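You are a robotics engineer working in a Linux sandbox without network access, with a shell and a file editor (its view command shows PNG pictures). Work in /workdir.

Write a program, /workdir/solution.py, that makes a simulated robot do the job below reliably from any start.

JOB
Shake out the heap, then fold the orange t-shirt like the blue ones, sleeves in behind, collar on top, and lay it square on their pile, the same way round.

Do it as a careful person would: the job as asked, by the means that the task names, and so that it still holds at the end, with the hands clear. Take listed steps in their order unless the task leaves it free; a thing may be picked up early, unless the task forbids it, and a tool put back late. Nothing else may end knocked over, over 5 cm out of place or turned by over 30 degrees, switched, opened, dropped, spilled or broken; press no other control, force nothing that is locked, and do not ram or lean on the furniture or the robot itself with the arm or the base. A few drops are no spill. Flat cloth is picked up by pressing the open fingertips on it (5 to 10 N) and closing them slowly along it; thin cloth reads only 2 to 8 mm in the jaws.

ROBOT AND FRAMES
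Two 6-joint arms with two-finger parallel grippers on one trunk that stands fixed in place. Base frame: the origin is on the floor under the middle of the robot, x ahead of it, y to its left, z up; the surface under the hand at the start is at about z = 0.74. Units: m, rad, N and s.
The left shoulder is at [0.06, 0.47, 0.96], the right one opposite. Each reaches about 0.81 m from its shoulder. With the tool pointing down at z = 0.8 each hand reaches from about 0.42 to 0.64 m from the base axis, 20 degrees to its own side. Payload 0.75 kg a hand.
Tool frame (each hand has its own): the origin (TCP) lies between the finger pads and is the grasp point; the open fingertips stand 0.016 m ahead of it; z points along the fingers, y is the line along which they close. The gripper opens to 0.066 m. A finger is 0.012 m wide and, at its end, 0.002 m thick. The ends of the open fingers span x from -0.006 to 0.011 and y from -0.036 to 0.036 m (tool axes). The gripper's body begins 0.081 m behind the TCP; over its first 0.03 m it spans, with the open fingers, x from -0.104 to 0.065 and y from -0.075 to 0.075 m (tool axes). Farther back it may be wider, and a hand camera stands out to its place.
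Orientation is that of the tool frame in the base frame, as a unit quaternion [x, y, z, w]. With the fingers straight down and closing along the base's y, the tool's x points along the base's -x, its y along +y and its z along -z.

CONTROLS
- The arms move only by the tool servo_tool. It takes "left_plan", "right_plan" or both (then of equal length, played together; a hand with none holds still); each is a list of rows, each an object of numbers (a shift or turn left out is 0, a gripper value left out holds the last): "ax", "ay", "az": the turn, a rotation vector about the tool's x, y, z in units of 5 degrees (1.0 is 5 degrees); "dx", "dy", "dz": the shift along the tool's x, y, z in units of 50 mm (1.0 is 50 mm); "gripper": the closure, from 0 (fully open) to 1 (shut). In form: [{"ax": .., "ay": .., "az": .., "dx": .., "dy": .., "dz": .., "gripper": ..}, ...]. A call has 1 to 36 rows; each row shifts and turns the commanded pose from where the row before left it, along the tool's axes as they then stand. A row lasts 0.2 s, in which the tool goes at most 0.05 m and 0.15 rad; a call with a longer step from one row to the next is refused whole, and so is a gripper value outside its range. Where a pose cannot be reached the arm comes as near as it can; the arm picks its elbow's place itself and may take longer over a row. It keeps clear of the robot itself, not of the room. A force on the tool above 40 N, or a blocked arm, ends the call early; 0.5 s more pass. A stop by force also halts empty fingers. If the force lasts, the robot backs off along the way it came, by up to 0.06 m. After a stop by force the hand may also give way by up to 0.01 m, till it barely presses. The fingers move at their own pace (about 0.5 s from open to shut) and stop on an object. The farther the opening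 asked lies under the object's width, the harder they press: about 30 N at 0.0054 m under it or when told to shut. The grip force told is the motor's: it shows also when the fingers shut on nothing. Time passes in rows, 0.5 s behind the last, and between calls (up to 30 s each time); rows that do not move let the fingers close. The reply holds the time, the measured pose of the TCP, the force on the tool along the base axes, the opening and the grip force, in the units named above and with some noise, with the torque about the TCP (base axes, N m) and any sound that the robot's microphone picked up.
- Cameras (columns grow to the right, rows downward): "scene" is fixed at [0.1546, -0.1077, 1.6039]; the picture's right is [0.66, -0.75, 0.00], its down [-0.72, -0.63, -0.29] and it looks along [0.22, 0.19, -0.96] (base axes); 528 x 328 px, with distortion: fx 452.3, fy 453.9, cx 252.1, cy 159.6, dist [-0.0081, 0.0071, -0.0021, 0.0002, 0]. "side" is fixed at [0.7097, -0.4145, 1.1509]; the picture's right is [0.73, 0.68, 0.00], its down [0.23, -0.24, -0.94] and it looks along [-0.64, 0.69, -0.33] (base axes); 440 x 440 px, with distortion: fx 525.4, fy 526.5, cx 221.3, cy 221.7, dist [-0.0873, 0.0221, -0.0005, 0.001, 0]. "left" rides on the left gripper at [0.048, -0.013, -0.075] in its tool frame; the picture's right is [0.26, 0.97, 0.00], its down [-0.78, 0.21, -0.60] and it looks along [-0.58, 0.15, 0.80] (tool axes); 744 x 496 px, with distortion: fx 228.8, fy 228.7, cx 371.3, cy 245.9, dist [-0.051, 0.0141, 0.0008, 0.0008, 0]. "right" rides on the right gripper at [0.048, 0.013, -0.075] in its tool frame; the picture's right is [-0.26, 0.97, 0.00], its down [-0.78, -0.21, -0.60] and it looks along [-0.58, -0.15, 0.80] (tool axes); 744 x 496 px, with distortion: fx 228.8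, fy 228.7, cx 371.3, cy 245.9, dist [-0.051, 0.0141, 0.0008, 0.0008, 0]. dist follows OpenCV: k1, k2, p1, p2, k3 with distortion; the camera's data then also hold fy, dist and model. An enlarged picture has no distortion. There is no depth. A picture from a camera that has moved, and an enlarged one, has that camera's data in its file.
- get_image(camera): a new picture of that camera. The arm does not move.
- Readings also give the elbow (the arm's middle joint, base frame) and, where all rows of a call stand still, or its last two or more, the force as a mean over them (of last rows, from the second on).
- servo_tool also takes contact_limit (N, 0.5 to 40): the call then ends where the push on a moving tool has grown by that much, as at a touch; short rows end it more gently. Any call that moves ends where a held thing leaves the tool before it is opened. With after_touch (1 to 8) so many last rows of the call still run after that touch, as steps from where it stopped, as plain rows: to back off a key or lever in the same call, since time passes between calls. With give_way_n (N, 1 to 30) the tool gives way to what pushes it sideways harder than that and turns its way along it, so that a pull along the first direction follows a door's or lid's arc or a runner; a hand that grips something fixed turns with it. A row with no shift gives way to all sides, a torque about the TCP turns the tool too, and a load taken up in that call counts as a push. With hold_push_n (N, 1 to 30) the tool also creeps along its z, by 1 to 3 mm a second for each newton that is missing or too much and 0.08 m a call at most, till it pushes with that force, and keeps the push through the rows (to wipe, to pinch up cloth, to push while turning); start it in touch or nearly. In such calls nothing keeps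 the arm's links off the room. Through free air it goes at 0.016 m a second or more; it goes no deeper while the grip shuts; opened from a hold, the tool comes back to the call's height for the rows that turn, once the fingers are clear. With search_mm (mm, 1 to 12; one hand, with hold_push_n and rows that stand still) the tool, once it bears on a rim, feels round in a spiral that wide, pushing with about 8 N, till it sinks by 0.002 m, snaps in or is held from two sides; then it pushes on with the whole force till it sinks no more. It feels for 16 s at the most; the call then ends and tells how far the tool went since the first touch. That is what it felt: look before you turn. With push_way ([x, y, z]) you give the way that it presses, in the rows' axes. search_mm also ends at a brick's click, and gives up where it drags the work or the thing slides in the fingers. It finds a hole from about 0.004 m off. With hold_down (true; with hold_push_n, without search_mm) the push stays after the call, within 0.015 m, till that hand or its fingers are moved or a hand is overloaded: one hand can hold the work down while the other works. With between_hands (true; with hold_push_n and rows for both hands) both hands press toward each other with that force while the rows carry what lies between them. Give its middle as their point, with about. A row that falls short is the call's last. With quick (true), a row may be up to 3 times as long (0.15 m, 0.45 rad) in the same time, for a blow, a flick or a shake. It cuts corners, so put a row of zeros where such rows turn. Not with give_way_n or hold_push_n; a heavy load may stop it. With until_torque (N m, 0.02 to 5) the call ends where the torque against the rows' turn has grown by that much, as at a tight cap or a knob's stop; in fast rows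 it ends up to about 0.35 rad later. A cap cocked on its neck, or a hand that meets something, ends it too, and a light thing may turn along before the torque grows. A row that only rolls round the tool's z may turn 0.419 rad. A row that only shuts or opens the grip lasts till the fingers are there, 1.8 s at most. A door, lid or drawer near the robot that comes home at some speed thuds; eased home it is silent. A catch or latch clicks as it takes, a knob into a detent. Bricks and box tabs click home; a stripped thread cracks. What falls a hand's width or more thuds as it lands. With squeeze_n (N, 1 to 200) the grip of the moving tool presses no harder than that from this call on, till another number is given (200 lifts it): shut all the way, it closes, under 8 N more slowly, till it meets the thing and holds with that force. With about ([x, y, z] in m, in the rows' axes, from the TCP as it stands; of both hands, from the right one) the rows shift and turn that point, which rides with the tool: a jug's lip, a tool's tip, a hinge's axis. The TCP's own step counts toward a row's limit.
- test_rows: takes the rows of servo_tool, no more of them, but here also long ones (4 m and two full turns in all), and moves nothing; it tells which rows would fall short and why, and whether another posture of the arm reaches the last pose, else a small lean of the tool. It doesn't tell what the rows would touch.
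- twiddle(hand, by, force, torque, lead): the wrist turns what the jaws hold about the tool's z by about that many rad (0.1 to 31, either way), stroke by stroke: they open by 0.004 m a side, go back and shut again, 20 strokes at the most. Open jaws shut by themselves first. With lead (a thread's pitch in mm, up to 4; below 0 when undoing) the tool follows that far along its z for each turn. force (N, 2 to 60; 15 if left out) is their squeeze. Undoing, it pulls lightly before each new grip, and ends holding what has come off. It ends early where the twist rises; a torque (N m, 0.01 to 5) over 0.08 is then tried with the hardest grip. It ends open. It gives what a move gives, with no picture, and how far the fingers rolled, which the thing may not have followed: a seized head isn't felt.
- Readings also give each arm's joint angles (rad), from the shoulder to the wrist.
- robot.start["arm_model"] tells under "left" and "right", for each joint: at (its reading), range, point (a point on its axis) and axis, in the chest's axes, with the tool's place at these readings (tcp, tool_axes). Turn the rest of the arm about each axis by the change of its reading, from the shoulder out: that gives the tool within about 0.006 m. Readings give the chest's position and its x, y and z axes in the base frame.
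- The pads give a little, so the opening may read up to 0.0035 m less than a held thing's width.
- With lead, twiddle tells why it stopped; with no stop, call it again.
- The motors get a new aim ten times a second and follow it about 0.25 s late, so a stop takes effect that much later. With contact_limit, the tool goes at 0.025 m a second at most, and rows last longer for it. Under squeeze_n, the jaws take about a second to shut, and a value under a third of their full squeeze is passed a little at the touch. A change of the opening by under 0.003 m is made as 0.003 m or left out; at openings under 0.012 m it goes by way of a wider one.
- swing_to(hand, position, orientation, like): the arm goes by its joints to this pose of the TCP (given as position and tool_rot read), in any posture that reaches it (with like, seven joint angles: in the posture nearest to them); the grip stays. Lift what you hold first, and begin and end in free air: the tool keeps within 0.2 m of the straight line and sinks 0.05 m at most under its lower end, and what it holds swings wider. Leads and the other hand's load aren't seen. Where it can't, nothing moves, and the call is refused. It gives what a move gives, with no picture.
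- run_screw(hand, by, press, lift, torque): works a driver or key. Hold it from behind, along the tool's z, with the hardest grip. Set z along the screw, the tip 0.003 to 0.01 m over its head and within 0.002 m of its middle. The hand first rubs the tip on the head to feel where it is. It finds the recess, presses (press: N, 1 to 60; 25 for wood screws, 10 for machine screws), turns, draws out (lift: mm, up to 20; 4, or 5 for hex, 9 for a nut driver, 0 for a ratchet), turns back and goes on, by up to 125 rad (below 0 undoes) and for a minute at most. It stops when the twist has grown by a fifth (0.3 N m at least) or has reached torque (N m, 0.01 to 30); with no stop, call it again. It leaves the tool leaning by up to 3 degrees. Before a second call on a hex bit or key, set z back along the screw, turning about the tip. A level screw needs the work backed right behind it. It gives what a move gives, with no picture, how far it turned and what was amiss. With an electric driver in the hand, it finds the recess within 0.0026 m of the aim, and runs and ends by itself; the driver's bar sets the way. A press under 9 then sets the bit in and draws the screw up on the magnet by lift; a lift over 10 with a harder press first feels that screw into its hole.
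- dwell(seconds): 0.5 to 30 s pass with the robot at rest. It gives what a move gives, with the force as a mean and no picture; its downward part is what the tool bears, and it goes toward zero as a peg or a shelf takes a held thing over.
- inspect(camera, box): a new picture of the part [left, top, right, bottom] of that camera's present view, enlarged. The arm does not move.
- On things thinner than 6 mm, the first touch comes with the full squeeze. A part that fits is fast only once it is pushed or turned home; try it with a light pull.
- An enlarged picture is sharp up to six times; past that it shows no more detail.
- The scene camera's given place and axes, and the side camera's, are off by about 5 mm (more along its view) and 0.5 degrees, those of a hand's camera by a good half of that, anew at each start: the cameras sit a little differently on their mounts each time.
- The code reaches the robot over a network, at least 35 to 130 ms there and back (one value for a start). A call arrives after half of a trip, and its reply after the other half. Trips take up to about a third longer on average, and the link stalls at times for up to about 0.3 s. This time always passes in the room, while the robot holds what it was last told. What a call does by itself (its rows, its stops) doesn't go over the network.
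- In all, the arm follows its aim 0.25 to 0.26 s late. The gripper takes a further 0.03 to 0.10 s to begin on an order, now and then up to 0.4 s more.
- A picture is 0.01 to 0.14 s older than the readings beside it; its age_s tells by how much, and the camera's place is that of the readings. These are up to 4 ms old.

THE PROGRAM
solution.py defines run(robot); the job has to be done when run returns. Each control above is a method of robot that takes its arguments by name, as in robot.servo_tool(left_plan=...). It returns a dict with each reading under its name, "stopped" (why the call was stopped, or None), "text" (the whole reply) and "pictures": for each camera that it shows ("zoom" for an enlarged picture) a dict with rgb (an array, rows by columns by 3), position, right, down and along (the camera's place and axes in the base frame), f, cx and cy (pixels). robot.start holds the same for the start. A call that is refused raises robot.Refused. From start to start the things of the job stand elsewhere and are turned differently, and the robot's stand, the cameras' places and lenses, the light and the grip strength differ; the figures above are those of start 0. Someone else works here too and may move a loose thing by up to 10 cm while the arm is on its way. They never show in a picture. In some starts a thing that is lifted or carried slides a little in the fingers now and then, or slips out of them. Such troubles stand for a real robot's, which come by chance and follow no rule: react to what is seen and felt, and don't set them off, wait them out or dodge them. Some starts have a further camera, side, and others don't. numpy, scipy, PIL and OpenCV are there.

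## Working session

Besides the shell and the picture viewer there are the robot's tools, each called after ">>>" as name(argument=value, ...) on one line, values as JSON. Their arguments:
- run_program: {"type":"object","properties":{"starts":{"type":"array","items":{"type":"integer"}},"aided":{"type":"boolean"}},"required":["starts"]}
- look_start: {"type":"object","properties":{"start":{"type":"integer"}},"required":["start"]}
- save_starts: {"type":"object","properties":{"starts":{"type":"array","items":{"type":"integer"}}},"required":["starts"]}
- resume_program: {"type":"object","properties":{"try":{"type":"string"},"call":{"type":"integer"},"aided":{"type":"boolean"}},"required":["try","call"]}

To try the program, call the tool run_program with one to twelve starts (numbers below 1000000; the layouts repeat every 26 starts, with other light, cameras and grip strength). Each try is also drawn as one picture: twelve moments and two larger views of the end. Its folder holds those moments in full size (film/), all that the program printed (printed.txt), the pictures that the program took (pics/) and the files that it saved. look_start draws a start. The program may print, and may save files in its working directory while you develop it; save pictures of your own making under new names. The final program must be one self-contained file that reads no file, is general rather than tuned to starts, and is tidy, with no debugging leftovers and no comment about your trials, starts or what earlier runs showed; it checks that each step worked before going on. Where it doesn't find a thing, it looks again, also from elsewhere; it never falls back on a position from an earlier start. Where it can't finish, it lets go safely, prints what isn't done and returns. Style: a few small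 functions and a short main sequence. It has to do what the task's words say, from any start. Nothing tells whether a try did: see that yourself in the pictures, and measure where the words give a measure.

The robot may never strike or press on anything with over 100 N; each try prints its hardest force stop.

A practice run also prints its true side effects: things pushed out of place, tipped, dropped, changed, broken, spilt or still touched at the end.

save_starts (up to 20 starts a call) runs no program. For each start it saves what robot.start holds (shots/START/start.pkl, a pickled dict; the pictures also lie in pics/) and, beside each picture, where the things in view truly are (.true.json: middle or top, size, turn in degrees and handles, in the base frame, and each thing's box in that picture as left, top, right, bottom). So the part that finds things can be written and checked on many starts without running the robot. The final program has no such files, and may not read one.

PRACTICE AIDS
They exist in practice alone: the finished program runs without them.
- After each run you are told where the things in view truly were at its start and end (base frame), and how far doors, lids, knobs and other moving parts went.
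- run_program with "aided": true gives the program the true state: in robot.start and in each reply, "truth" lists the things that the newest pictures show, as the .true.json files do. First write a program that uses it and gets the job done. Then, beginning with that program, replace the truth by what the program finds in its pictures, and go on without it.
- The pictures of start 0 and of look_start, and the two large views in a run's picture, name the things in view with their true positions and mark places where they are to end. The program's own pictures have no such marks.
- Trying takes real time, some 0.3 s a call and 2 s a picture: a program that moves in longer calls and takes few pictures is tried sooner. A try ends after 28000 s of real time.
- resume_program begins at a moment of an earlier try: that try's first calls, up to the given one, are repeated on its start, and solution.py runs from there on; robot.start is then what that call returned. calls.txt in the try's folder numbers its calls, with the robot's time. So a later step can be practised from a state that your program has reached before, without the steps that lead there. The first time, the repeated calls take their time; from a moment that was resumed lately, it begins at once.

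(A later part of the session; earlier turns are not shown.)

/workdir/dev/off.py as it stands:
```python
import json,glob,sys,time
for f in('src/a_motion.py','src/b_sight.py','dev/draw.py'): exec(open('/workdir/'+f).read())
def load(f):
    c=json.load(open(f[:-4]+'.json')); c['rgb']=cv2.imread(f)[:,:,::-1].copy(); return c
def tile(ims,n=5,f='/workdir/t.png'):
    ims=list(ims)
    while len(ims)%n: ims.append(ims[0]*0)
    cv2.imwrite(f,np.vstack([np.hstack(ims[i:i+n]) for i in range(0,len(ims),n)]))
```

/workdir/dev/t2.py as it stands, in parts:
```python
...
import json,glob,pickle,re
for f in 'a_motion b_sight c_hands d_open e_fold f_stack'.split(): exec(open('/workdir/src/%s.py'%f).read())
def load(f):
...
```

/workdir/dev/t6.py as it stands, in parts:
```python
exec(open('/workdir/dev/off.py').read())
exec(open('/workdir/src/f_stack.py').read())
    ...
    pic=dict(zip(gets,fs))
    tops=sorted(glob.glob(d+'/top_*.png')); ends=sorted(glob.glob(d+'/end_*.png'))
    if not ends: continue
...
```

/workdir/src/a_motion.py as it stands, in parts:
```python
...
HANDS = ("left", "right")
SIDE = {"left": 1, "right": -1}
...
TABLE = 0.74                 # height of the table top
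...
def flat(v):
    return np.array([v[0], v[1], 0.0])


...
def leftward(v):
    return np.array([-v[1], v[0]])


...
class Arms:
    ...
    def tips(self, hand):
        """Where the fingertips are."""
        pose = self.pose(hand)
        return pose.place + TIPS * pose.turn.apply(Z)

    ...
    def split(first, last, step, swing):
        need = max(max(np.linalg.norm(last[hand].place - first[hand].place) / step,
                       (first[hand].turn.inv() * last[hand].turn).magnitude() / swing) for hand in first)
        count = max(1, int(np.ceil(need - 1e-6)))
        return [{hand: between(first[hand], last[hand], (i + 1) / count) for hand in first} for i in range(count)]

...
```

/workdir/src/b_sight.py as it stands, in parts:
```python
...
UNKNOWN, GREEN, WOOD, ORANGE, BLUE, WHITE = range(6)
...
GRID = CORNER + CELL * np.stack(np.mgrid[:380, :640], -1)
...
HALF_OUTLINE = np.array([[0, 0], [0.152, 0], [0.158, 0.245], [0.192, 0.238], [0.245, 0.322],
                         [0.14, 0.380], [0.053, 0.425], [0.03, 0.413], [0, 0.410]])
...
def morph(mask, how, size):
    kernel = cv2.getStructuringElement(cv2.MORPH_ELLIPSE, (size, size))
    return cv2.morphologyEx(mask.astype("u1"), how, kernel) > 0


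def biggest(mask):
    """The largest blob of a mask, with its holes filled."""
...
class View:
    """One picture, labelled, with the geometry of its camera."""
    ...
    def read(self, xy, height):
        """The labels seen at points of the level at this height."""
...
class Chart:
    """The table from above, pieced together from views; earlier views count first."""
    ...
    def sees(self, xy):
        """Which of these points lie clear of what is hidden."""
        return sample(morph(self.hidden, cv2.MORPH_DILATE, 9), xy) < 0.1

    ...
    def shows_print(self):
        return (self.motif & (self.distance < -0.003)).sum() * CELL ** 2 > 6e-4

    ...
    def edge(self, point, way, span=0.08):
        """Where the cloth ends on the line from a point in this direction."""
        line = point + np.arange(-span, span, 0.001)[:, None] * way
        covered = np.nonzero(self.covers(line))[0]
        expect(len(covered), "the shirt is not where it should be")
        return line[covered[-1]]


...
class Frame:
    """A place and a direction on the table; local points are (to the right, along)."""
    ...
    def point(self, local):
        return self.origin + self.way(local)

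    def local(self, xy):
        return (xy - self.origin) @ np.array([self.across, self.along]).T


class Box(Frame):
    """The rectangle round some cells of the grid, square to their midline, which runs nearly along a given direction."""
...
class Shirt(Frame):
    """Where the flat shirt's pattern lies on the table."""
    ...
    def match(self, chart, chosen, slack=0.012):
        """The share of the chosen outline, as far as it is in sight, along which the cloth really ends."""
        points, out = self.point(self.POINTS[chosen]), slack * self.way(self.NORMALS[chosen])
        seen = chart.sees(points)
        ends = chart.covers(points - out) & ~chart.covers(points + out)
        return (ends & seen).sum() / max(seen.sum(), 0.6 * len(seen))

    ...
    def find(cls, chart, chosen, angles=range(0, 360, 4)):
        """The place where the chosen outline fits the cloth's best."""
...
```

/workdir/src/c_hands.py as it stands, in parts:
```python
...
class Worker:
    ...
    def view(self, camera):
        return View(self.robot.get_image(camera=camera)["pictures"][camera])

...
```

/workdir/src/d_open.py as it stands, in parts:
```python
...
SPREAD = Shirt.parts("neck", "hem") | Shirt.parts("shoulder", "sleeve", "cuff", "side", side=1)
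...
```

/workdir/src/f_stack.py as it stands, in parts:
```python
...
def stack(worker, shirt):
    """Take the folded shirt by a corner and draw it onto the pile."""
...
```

View /workdir/t.png

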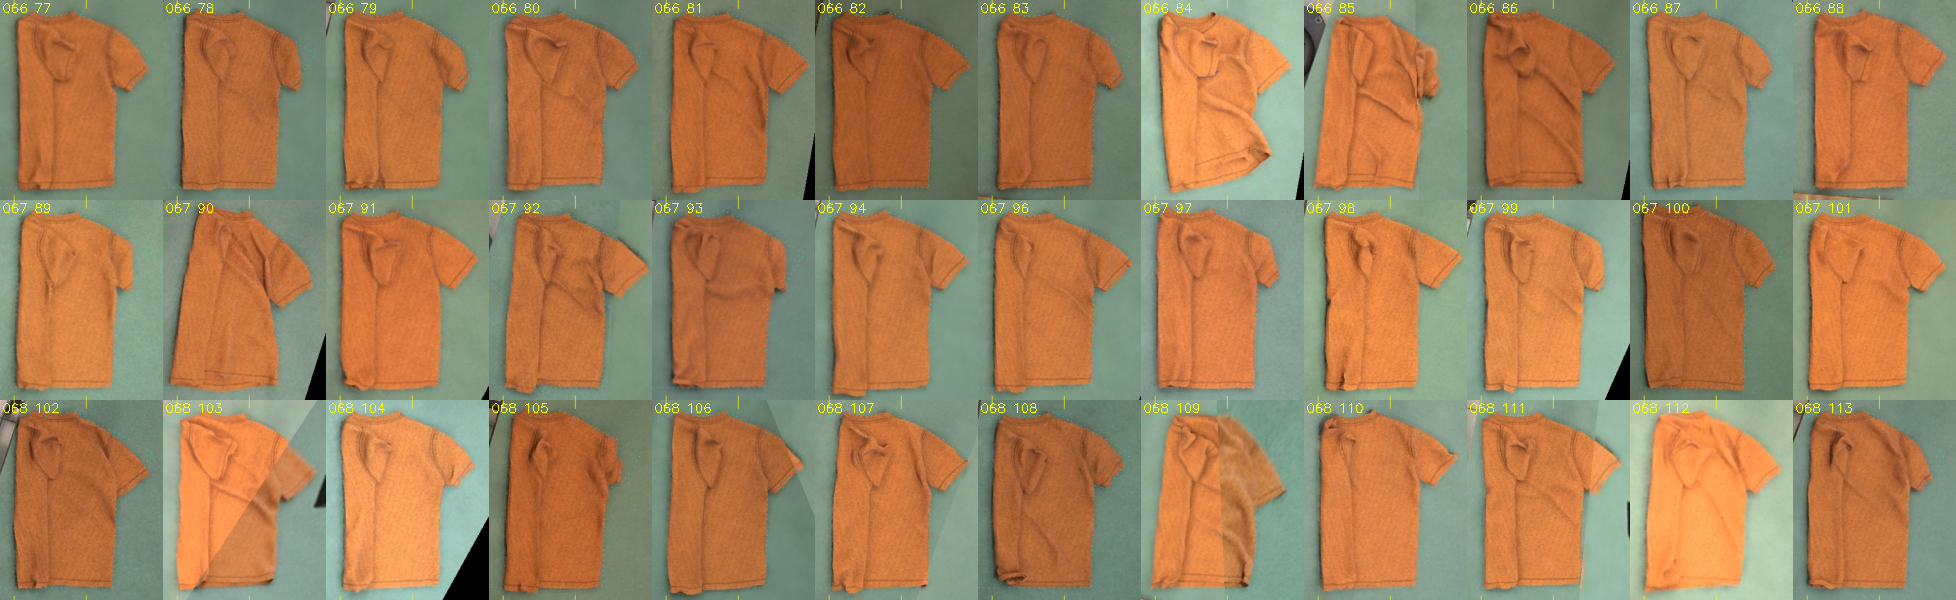

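```bash
cd /workdir; cat > dev/t7.py <<'E'
exec(open('/workdir/dev/off.py').read())
import re,pickle
out=[]
for d in sorted(sum([glob.glob(f'/workdir/runs/{r}_*') for r in('066','067','068')],[]),key=lambda d:int(d.split('start')[-1])):
    calls=[l.split() for l in open(d+'/calls.txt') if l[0].isdigit()]
    gets=[int(c[0]) for c in calls if c[-1]=='get_image']
    fs=[f for f in sorted(glob.glob(d+'/pics/*.png')) if not f.split('/')[-1].startswith('000') and 'zoom' not in f]
    pic=dict(zip(gets,fs)); L=open(d+'/log.txt').read().split('\n')
    for f in sorted(glob.glob(d+'/snap_*_half.png')):
        n=int(f.split('_')[-2]); i=[k for k,l in enumerate(L) if l.startswith('%d ['%(n-1))][0]
        pos=[np.array(eval(x)) for x in re.findall(r'[lr]:(\[[^\]]*\])',L[i])]; err=[np.array(eval(x))/1000 for x in re.findall(r'e=(\[[^\]]*\])',L[i])]
        pos2=[np.array(eval(x)) for x in re.findall(r'[lr]:(\[[^\]]*\])',L[i+1])]
        strip=eval([l for l in L[:i] if l.startswith('strip')][-1][6:]); gap=float(L[i-1].split()[1])
        pk=[p for p in sorted(glob.glob(d+'/snap_*_packet.png')) if int(p.split('_')[-2])>n]
        pl=[l for l in L[i:] if l.startswith('packet')]
        out.append(dict(name=d.split('start')[-1],pic=pic[n],pos=pos,err=err,pos2=pos2,strip=strip,gap=gap,pk=pk[0] if pk else None,packet=eval(pl[0][7:]) if pl else None))
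pickle.dump(out,open('/workdir/dev/half.pkl','wb')); print(len(out))
E
python3 dev/t7.py; cat > dev/t8.py <<'E'
exec(open('/workdir/dev/off.py').read())
import pickle
D=pickle.load(open('/workdir/dev/half.pkl','rb')); ims=[]
def tip_seen(view,tips,out):
    ahead,aside=np.mgrid[-40:61,-45:46]/1000
    shifts=ahead[...,None]*out+aside[...,None]*leftward(out)
    dark=morph(np.isin(view.read(tips[:2]+shifts,tips[2]-TABLE),(UNKNOWN,WHITE)),cv2.MORPH_OPEN,3)
    finger=biggest(dark)
    if not finger.any(): return np.full(2,np.nan)
    end=finger&(ahead<ahead[finger].min()+0.008)
    return np.array([ahead[finger].min(),aside[end].mean()])@np.array([out,leftward(out)])
for r in D:
    p=load(r['pic']); v=View(p); c=Chart([v]); s=r['strip']; strip=Frame(s[:2],np.radians(s[2]))
    g=strip.point(np.stack(np.meshgrid(np.arange(-.16,.16,.00135),np.arange(.10,-.2,-.00135)),-1)); w=copy.copy(v); ch=[]
    for k in(2,1,0):
        w.labels=np.maximum(1,cv2.resize(p['rgb'][...,k],None,fx=3,fy=3,interpolation=cv2.INTER_CUBIC)); w.lens=v.lens*3+[[0,0,1],[0,0,1],[0,0,0]]; ch.append(w.read(g,r['pos'][0][2]-TABLE-0.005))
    im=np.dstack(ch).copy(); P=lambda xy:tuple(((strip.local(xy)*[1,-1]+[.16,.10])/.00135).astype(int).tolist())
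    res=[]
    for k,h in enumerate(HANDS):
        out=SIDE[h]*strip.across; t=r['pos'][k]-0.015*flat(out)-0.005*Z; sh=tip_seen(v,t,out); res+=[strip.local(t[:2]+sh),sh@np.array([strip.across,strip.along]).T]
        cv2.circle(im,P(t[:2]),2,(255,0,0),-1)
        if np.isfinite(sh).all(): cv2.circle(im,P(t[:2]+sh),2,(0,255,255),-1)
    hem=c.edge(strip.point([0,0.08-s[4]/2]),-strip.along,0.12); hl=strip.local(hem)
    loc=strip.local(GRID[c.cloth]); band=loc[np.abs(loc[:,1]-hl[1]-0.02)<0.006][:,0]
    mid=(res[0]+res[2])/2
    print(r['name'].rjust(3),'seen',c.sees(hem[None]).astype(int)[0],'hem x %.3f'%hem[0],'hem',np.round(1000*np.array([band.min(),band.max(),(band.min()+band.max())/2])).astype(int),'tips',np.round(1000*np.array([res[2][0],res[0][0],mid[0]])),'d %4.0f'%(1000*((band.min()+band.max())/2-mid[0])),'skew %4.0f'%(1000*(res[0][1]-res[2][1])),'gap %3.0f/%3.0f'%(1000*(res[0][0]-res[2][0]),1000*r['gap']),'err',np.round(1000*res[1]),np.round(1000*res[3]),r['packet'] and r['packet'][3:],s[3])
    cv2.putText(im,r['name'],(2,12),0,.45,(0,255,255)); im=cv2.resize(im,(200,190))
    pk=cv2.resize(cv2.imread(r['pk']),(200,200),interpolation=cv2.INTER_AREA)[::-1,::-1] if r['pk'] else np.zeros((200,200,3),'u1')
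    ims.append(np.vstack([im,pk]))
tile(ims,10)
E
python3 dev/t8.py | head -60
```

```text
34
 77 seen 1 hem x 0.613 hem [-68  87  10] tips [-69.  68.  -0.] d   10 skew   15 gap 137/176 err [-3. 12.] [-0. -3.] [0.182, 0.227, 0.867] 0.165
 78 seen 1 hem x 0.618 hem [-82  95   7] tips [-68.  63.  -3.] d    9 skew   28 gap 131/164 err [3. 4.] [ -1. -26.] [0.183, 0.229, 0.842] 0.163
 79 seen 1 hem x 0.620 hem [-80  72  -4] tips [-73.  73.  -0.] d   -4 skew   -6 gap 146/173 err [9. 1.] [1. 6.] [0.178, 0.219, 0.857] 0.163
 80 seen 1 hem x 0.611 hem [-85  80  -3] tips [-72.  69.  -2.] d   -1 skew  -20 gap 141/166 err [ 18. -10.] [11. 10.] [0.19, 0.234, 0.828] 0.168
 81 seen 1 hem x 0.612 hem [-74  71  -1] tips [-79.  73.  -3.] d    2 skew  -16 gap 152/173 err [ 14. -14.] [-2.  1.] [0.199, 0.23, 0.874] 0.164
 82 seen 1 hem x 0.618 hem [-78  83   3] tips [-82.  77.  -3.] d    5 skew   -4 gap 159/188 err [ 4. -5.] [-9. -2.] [0.2, 0.222, 0.845] 0.173
 83 seen 1 hem x 0.608 hem [-78  85   4] tips [-86.  82.  -2.] d    6 skew    3 gap 168/205 err [-6. 13.] [-4.  8.] [0.206, 0.219, 0.848] 0.178
 85 seen 0 hem x 0.570 hem [-93  64 -15] tips [-70.  68.  -1.] d  -13 skew   -9 gap 138/171 err [-3. 17.] [-3. 26.] [0.215, 0.218, 0.859] 0.19
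 87 seen 1 hem x 0.613 hem [-73  78   2] tips [-69.  74.   3.] d   -0 skew  -10 gap 143/174 err [13. -6.] [8. 5.] [0.195, 0.219, 0.85] 0.162
 88 seen 1 hem x 0.616 hem [-88  83  -2] tips [-63.  75.   6.] d   -8 skew  -17 gap 139/157 err [ 22. -29.] [  8. -14.] [0.194, 0.231, 0.849] 0.169
 89 seen 1 hem x 0.616 hem [-74  79   2] tips [-65.  79.   7.] d   -5 skew    1 gap 144/167 err [  7. -12.] [ -3. -13.] [0.206, 0.235, 0.807] 0.166
 89 seen 1 hem x 0.612 hem [-91  90   0] tips [-65.  82.   8.] d   -9 skew    1 gap 146/171 err [  7. -12.] [ -2. -14.] [0.193, 0.224, 0.903] 0.178
 90 seen 1 hem x 0.624 hem [-96  80  -8] tips [-67.  82.   8.] d  -15 skew  -20 gap 149/175 err [ 21. -23.] [7. 8.] [0.197, 0.23, 0.826] 0.181
 91 seen 1 hem x 0.628 hem [-69  81   6] tips [-81.  81.   0.] d    6 skew   -1 gap 162/182 err [  2. -11.] [-13. -10.] [0.204, 0.23, 0.823] 0.165
 92 seen 0 hem x 0.586 hem [-81  77  -2] tips [-70. 101.  15.] d  -18 skew   -8 gap 171/190 err [ 12. -14.] [-8. -4.] [0.196, 0.222, 0.87] 0.172
 94 seen 1 hem x 0.621 hem [-85  68  -8] tips [-77.  94.   9.] d  -17 skew   -0 gap 170/191 err [ 9. -9.] [ -7. -10.] [0.203, 0.221, 0.829] 0.168
 94 seen 1 hem x 0.635 hem [-80  78  -1] tips [-74.  82.   4.] d   -5 skew    1 gap 156/180 err [  9. -10.] [ -7. -10.] None 0.168
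 96 seen 1 hem x 0.618 hem [-69  81   6] tips [-69.  77.   4.] d    2 skew   20 gap 146/167 err [ 3. 17.] [-12. -10.] [0.187, 0.22, 0.863] 0.163
 97 seen 1 hem x 0.624 hem [-83  75  -4] tips [-64.  73.   4.] d   -8 skew   -0 gap 137/158 err [  6. -10.] [-7. -6.] [0.196, 0.227, 0.835] 0.173
 98 seen 1 hem x 0.623 hem [-92  98   3] tips [-74.  70.  -2.] d    5 skew   24 gap 144/170 err [12. -4.] [  2. -26.] [0.182, 0.241, 0.856] 0.165
 99 seen 1 hem x 0.614 hem [-76  84   4] tips [-70.  70.   0.] d    4 skew    9 gap 140/173 err [ 3. 11.] [-0. -1.] [0.19, 0.226, 0.865] 0.172
100 seen 1 hem x 0.618 hem [-84  71  -7] tips [-67.  77.   5.] d  -12 skew  -17 gap 144/186 err [-3. -9.] [-2.  9.] [0.211, 0.223, 0.825] 0.169
101 seen 1 hem x 0.614 hem [-74  78   2] tips [-73.  82.   4.] d   -3 skew    3 gap 155/186 err [-1. 13.] [-6. 11.] [0.205, 0.225, 0.833] 0.163
102 seen 1 hem x 0.631 hem [-64 114  25] tips [-81.  66.  -8.] d   33 skew   25 gap 147/171 err [-3.  4.] [-13. -24.] [0.213, 0.232, 0.836] 0.182
103 seen 0 hem x 0.476 hem [-76  86   5] tips [-20.  74.  27.] d  -22 skew   52 gap  94/173 err [-6. 21.] [ 40. -31.] [0.209, 0.267, 0.817] 0.177
103 seen 0 hem x 0.476 hem [-80  92   6] tips [-28.  71.  22.] d  -16 skew   52 gap  99/176 err [-6. 22.] [ 40. -30.] [0.214, 0.272, 0.839] 0.196
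104 seen 1 hem x 0.612 hem [-74  87   7] tips [-72.  66.  -3.] d   10 skew   25 gap 138/168 err [-0. 10.] [ -3. -17.] [0.195, 0.212, 0.862] 0.176
105 seen 1 hem x 0.623 hem [-80  95   7] tips [-67.  57.  -5.] d   12 skew   -3 gap 124/155 err [12. -7.] [ 7. -3.] [0.23, 0.238, 0.743] 0.183
106 seen 1 hem x 0.615 hem [-85  80  -3] tips [-64.  76.   6.] d   -8 skew  -18 gap 140/170 err [ 22. -18.] [18.  4.] [0.199, 0.231, 0.877] 0.176
107 seen 0 hem x 0.591 hem [-80  78  -1] tips [-72.  74.   1.] d   -2 skew  -18 gap 146/167 err [  9. -19.] [-5. -5.] [0.199, 0.224, 0.84] 0.172
108 seen 1 hem x 0.618 hem [-69  89  10] tips [-74.  65.  -5.] d   14 skew   -7 gap 139/161 err [14. -6.] [ 2. -1.] [0.194, 0.228, 0.857] 0.175
111 seen 0 hem x 0.603 hem [-104   77  -14] tips [-69.  64.  -2.] d  -11 skew  -12 gap 133/173 err [-5.  5.] [ 1. 15.] [0.242, 0.228, 0.774] 0.185
112 seen 1 hem x 0.633 hem [-72  91   9] tips [-94.  79.  -7.] d   16 skew   -6 gap 173/164 err [ 23. -26.] [-16. -17.] [0.197, 0.231, 0.887] 0.178
113 seen 1 hem x 0.611 hem [-88  84  -2] tips [-62.  67.   3.] d   -5 skew  -12 gap 129/161 err [ 4. -1.] [-0. 14.] [0.191, 0.225, 0.879] 0.177
```

View /workdir/t.png

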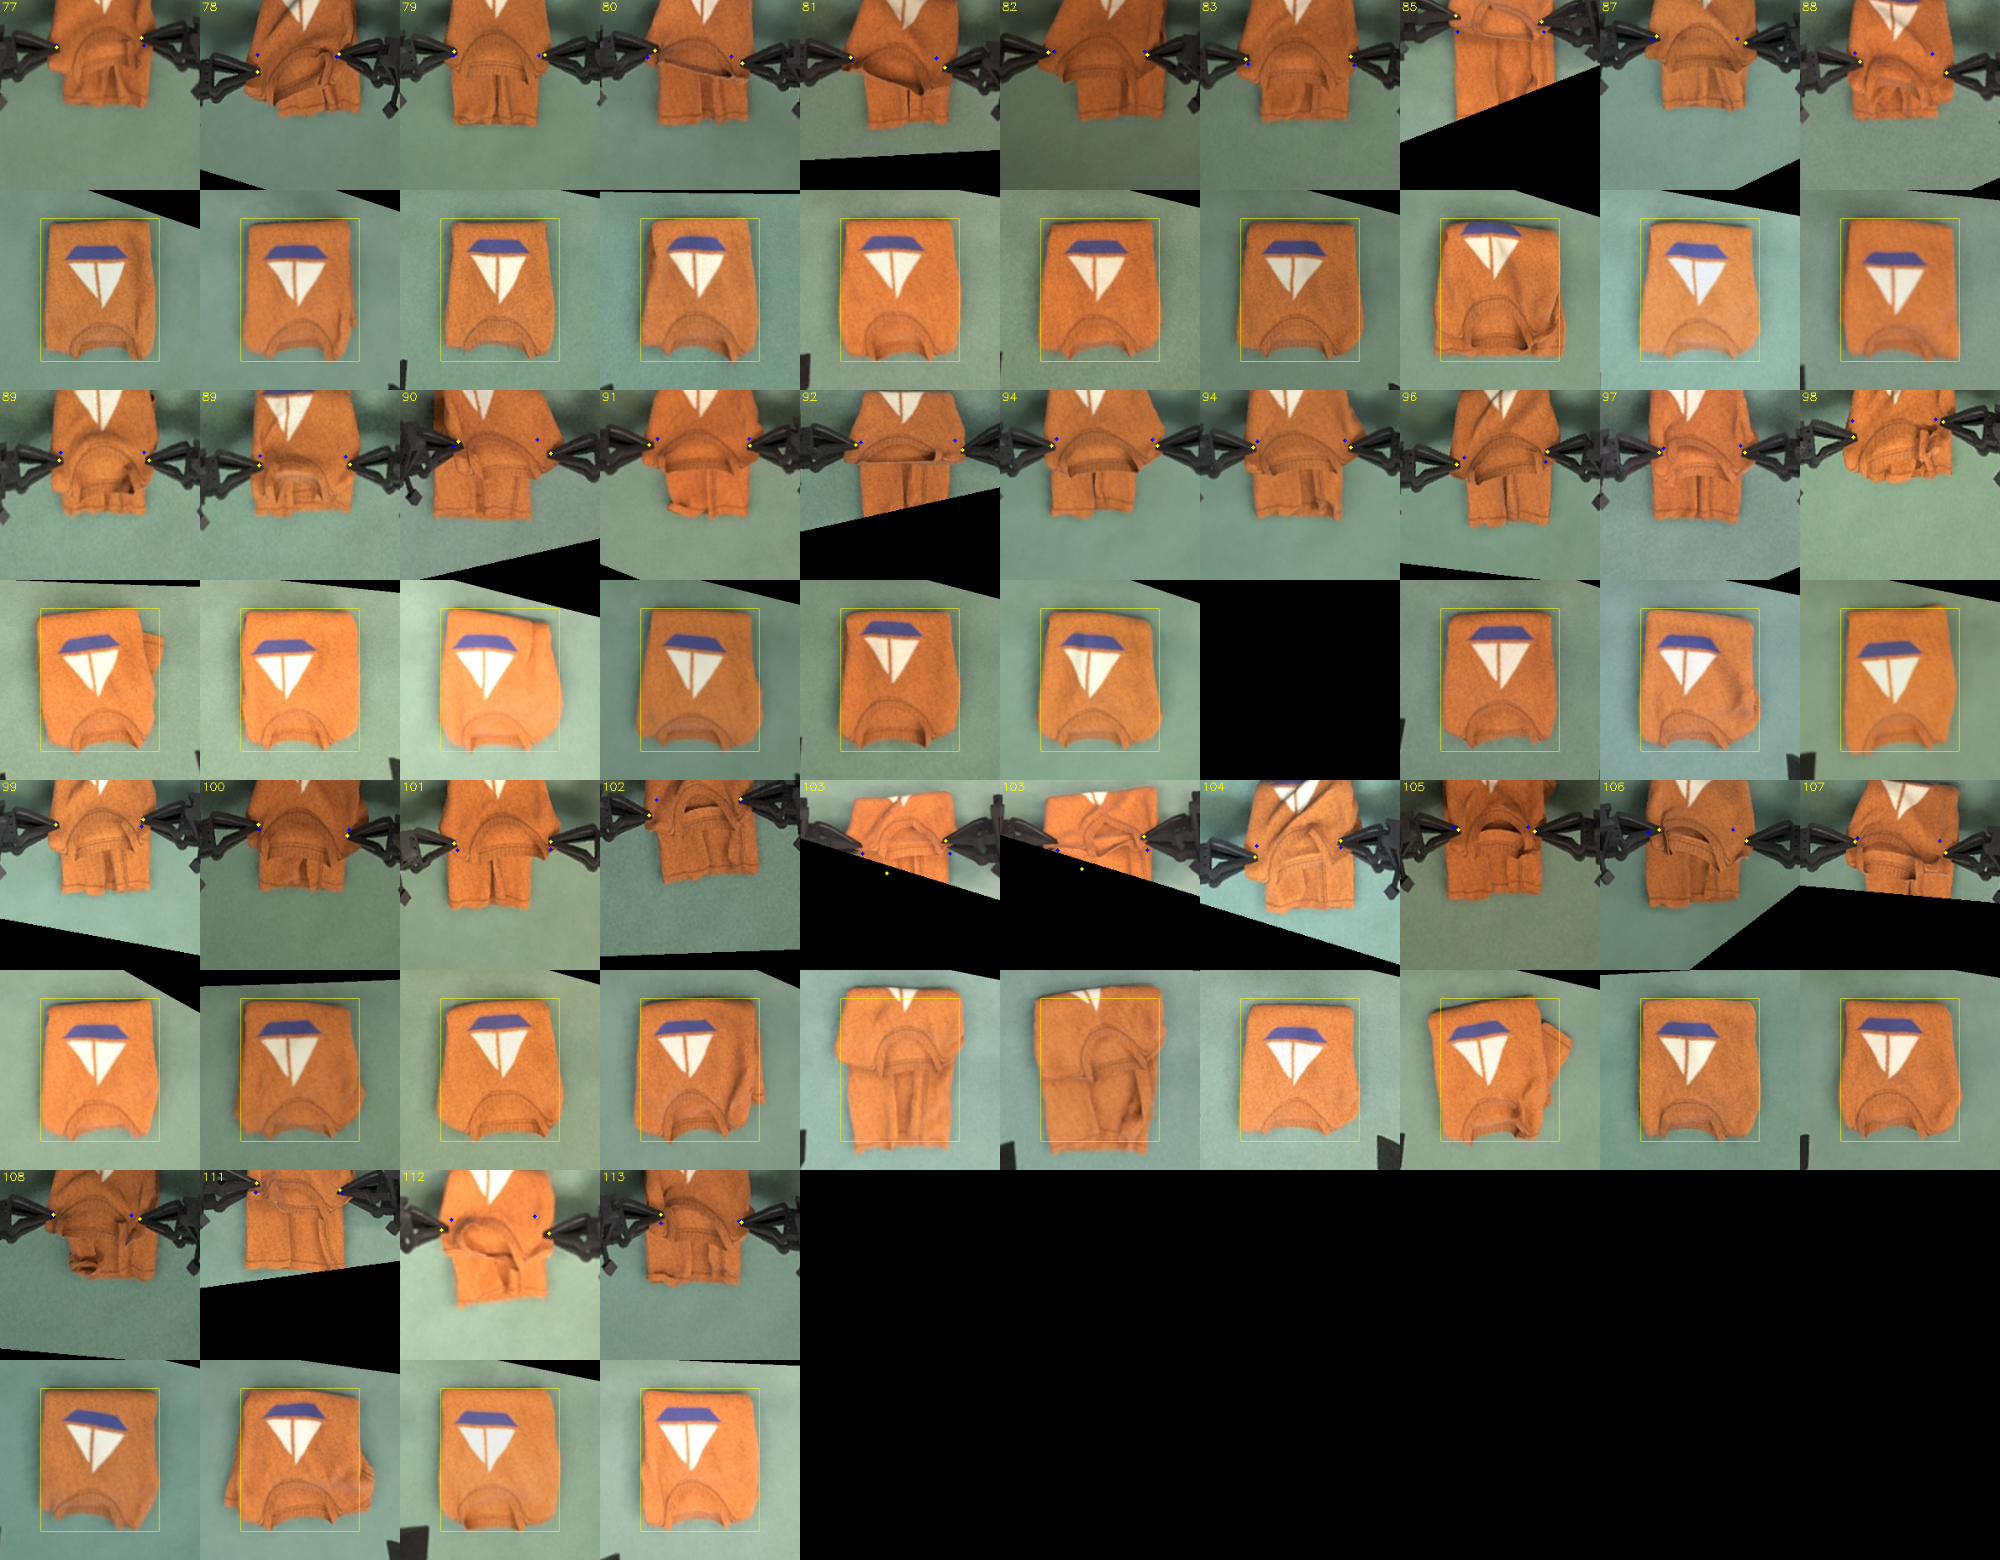

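```bash
cd /workdir; for d in runs/068_*; do echo -n "$(echo $d | tail -c 4):$(grep -o 't=[0-9.]*' $d/log.txt | tail -1)/$(grep -o 'real [0-9]*' $d/log.txt | tail -1) "; done; echo; cat > dev/t9.py <<'E'
exec(open('/workdir/dev/off.py').read())
for f in('c_hands','d_open'): exec(open('/workdir/src/%s.py'%f).read())
num=lambda f:int([x for x in f.split('/')[-1].replace('.png','').split('_') if x.isdigit()][0])
for d in sorted(sum([glob.glob(f'/workdir/runs/{r}_*') for r in('066','067','068')],[]),key=lambda d:int(d.split('start')[-1])):
    calls=[l.split() for l in open(d+'/calls.txt') if l[0].isdigit()]
    gets=[int(c[0]) for c in calls if c[-1]=='get_image']
    fs=[f for f in sorted(glob.glob(d+'/pics/*.png')) if not f.split('/')[-1].startswith('000') and 'zoom' not in f]
    pic=dict(zip(gets,fs)); s=d.split('start')[-1].rjust(3)
    for f in sorted(glob.glob(d+'/snap_*_spread.png'))[:3]:
        c=Chart([View(load(pic[num(f)]))]); sh=Shirt.find(c,SPREAD,range(96,110,4))
        s+=' | %s%s ext %.3f m %.2f'%('P' if c.shows_print() else ' ','S' if c.sees(sh.point(HALF_OUTLINE[4:5])).all() else '-',sh.local(c.outline)[:,0].max(),sh.match(c,SPREAD,0.025))
    s=s.ljust(80)
    for pat,h in(('/snap_*_packet.png',0.018),('/end_*.png',0.065)):
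        for f in sorted(glob.glob(d+pat))[-1:]+sorted(glob.glob(d+pat))[:1]*(h>0.02):
            c=Chart([View(load(pic[num(f)]))],h); b=Box(GRID[c.cloth],0)
            if c.motif.any(): s+=' %s %3.0f'%(pat[1:4],1000*b.local(GRID[c.motif].mean(0))[0])
    print(s)
E
python3 dev/t9.py | head -50
```

```text
102:t=357.6/real 2437 103:t=400.8/real 2571 104:t=237.5/real 1613 105:t=372.9/real 2746 106:t=201.5/real 1281 107:t=224.8/real 1359 108:t=320.0/real 2290 109:t=376.5/real 2696 110:t=364.8/real 2729 111:t=375.2/real 2542 112:t=199.9/real 1277 113:t=264.5/real 1780 
 77 |  S ext 0.229 m 0.93                                                        sna   3 end   5 end   5
 78 |  S ext 0.208 m 0.87                                                        sna   6 end  16 end  16
 79 |  S ext 0.218 m 0.89                                                        sna   1 end   9 end   9
 80 |  S ext 0.234 m 0.93                                                        sna   7 end  13 end  13
 81 |  S ext 0.254 m 0.92                                                        sna  10 end  17 end  18
 82 |  S ext 0.248 m 0.94                                                        sna   2 end   8 end   8
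 83 |  S ext 0.220 m 0.87                                                        sna   9 end  14 end  10
 84 | PS ext 0.232 m 0.73                                                       
 85 |  - ext 0.162 m 0.58                                                        sna  12
 86 | PS ext 0.219 m 0.78 |  S ext 0.232 m 0.91 | PS ext 0.227 m 0.77           
 87 |  S ext 0.219 m 0.92                                                        sna   3 end  11 end  11
 88 |  S ext 0.239 m 0.89                                                        sna   6 end  18 end  15
 89 |  S ext 0.199 m 0.83 | PS ext 0.235 m 0.91 |  S ext 0.236 m 0.80            sna  25 end  27 end  26
 90 | PS ext 0.198 m 0.78 |  S ext 0.226 m 0.81                                  sna  26 end  35 end  26
 91 |  S ext 0.239 m 0.95                                                        sna   7 end  13 end   9
 92 |  - ext 0.182 m 0.97                                                        sna  10 end  15 end  15
 93 |  S ext 0.201 m 0.84 |  S ext 0.167 m 0.52                                 
 94 |  S ext 0.247 m 0.94 |  S ext 0.238 m 0.71 | PS ext 0.240 m 0.95            sna  10 end  16 end  16
 96 |  S ext 0.253 m 0.93                                                        sna  -3 end  -9 end   2
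 97 | PS ext 0.229 m 0.85 |  S ext 0.211 m 0.80                                  sna  18 end  29 end  29
 98 |  S ext 0.256 m 0.94                                                        sna  14 end  26 end  26
 99 |  S ext 0.209 m 0.91                                                        sna   8 end  12 end  12
100 | PS ext 0.218 m 0.94 |  S ext 0.229 m 0.89 |  S ext 0.240 m 0.90            sna  13
101 |  S ext 0.239 m 0.91                                                        sna  -3 end   3 end   3
102 |  S ext 0.239 m 0.90                                                        sna  21 end   7 end  31
103 |  - ext 0.233 m 0.41 |  - ext 0.229 m 0.44                                  sna   0
104 |  S ext 0.235 m 0.90                                                        sna   6 end   8 end  10
105 |  S ext 0.201 m 0.82 | PS ext 0.239 m 0.43                                  sna  26
106 |  - ext 0.220 m 0.91                                                        sna  17 end  21 end  21
107 |  - ext 0.241 m 0.96                                                        sna  12 end  26 end  20
108 |  S ext 0.227 m 0.90                                                        sna   5 end  17 end  17
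109 |  - ext 0.153 m 0.43 | P- ext 0.154 m 0.45 |  - ext 0.159 m 0.43           
110 |  S ext 0.244 m 0.95 |  S ext 0.258 m 0.83                                 
111 |  - ext 0.187 m 0.71 |  - ext 0.165 m 0.59                                  sna   8
112 |  S ext 0.233 m 0.88                                                        sna  16 end  23 end  23
113 |  S ext 0.212 m 0.86                                                        sna  17 end  26 end  23
```

```bash
cd /workdir; ls shots | tr '\n' ' '; cat > dev/t10.py <<'E'
exec(open('/workdir/dev/off.py').read())
ims=[]
for s in(17,43,69,95,121):
    fs=glob.glob(f'/workdir/shots/{s}/pics/*scene.png')
    if fs: ims.append(cv2.imread(fs[0]))
    for f in glob.glob(f'/workdir/shots/{s}/pics/*scene*.true.json')[:1]:
        t=json.load(open(f)); t=t if isinstance(t,list) else t.get('things',t)
        print(s,[(x['name'],x.get('centre'),x.get('turn_deg',x.get('turn'))) for x in t])
ims+=[cv2.resize(cv2.imread(f),(528,328)) for f in glob.glob('/workdir/shots/17/pics/*.png') if 'scene' not in f]
tile(ims,3)
E
python3 dev/t10.py | cut -c1-400
```

```text
0 1 10 1000 1001 1002 1003 1004 1005 1006 1007 1008 1009 11 12 121 13 14 15 16 17 18 19 2 20 21 22 23 24 25 26 27 28 29 3 39 4 41 43 5 6 69 7 8 9 95 17 [('orange t-shirt', [0.311, 0.175, 0.774], None)]
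43 [('orange t-shirt', [0.311, 0.175, 0.774], None)]
69 [('orange t-shirt', [0.311, 0.175, 0.774], None)]
95 [('orange t-shirt', [0.311, 0.175, 0.774], None)]
121 [('orange t-shirt', [0.311, 0.175, 0.774], None)]
```

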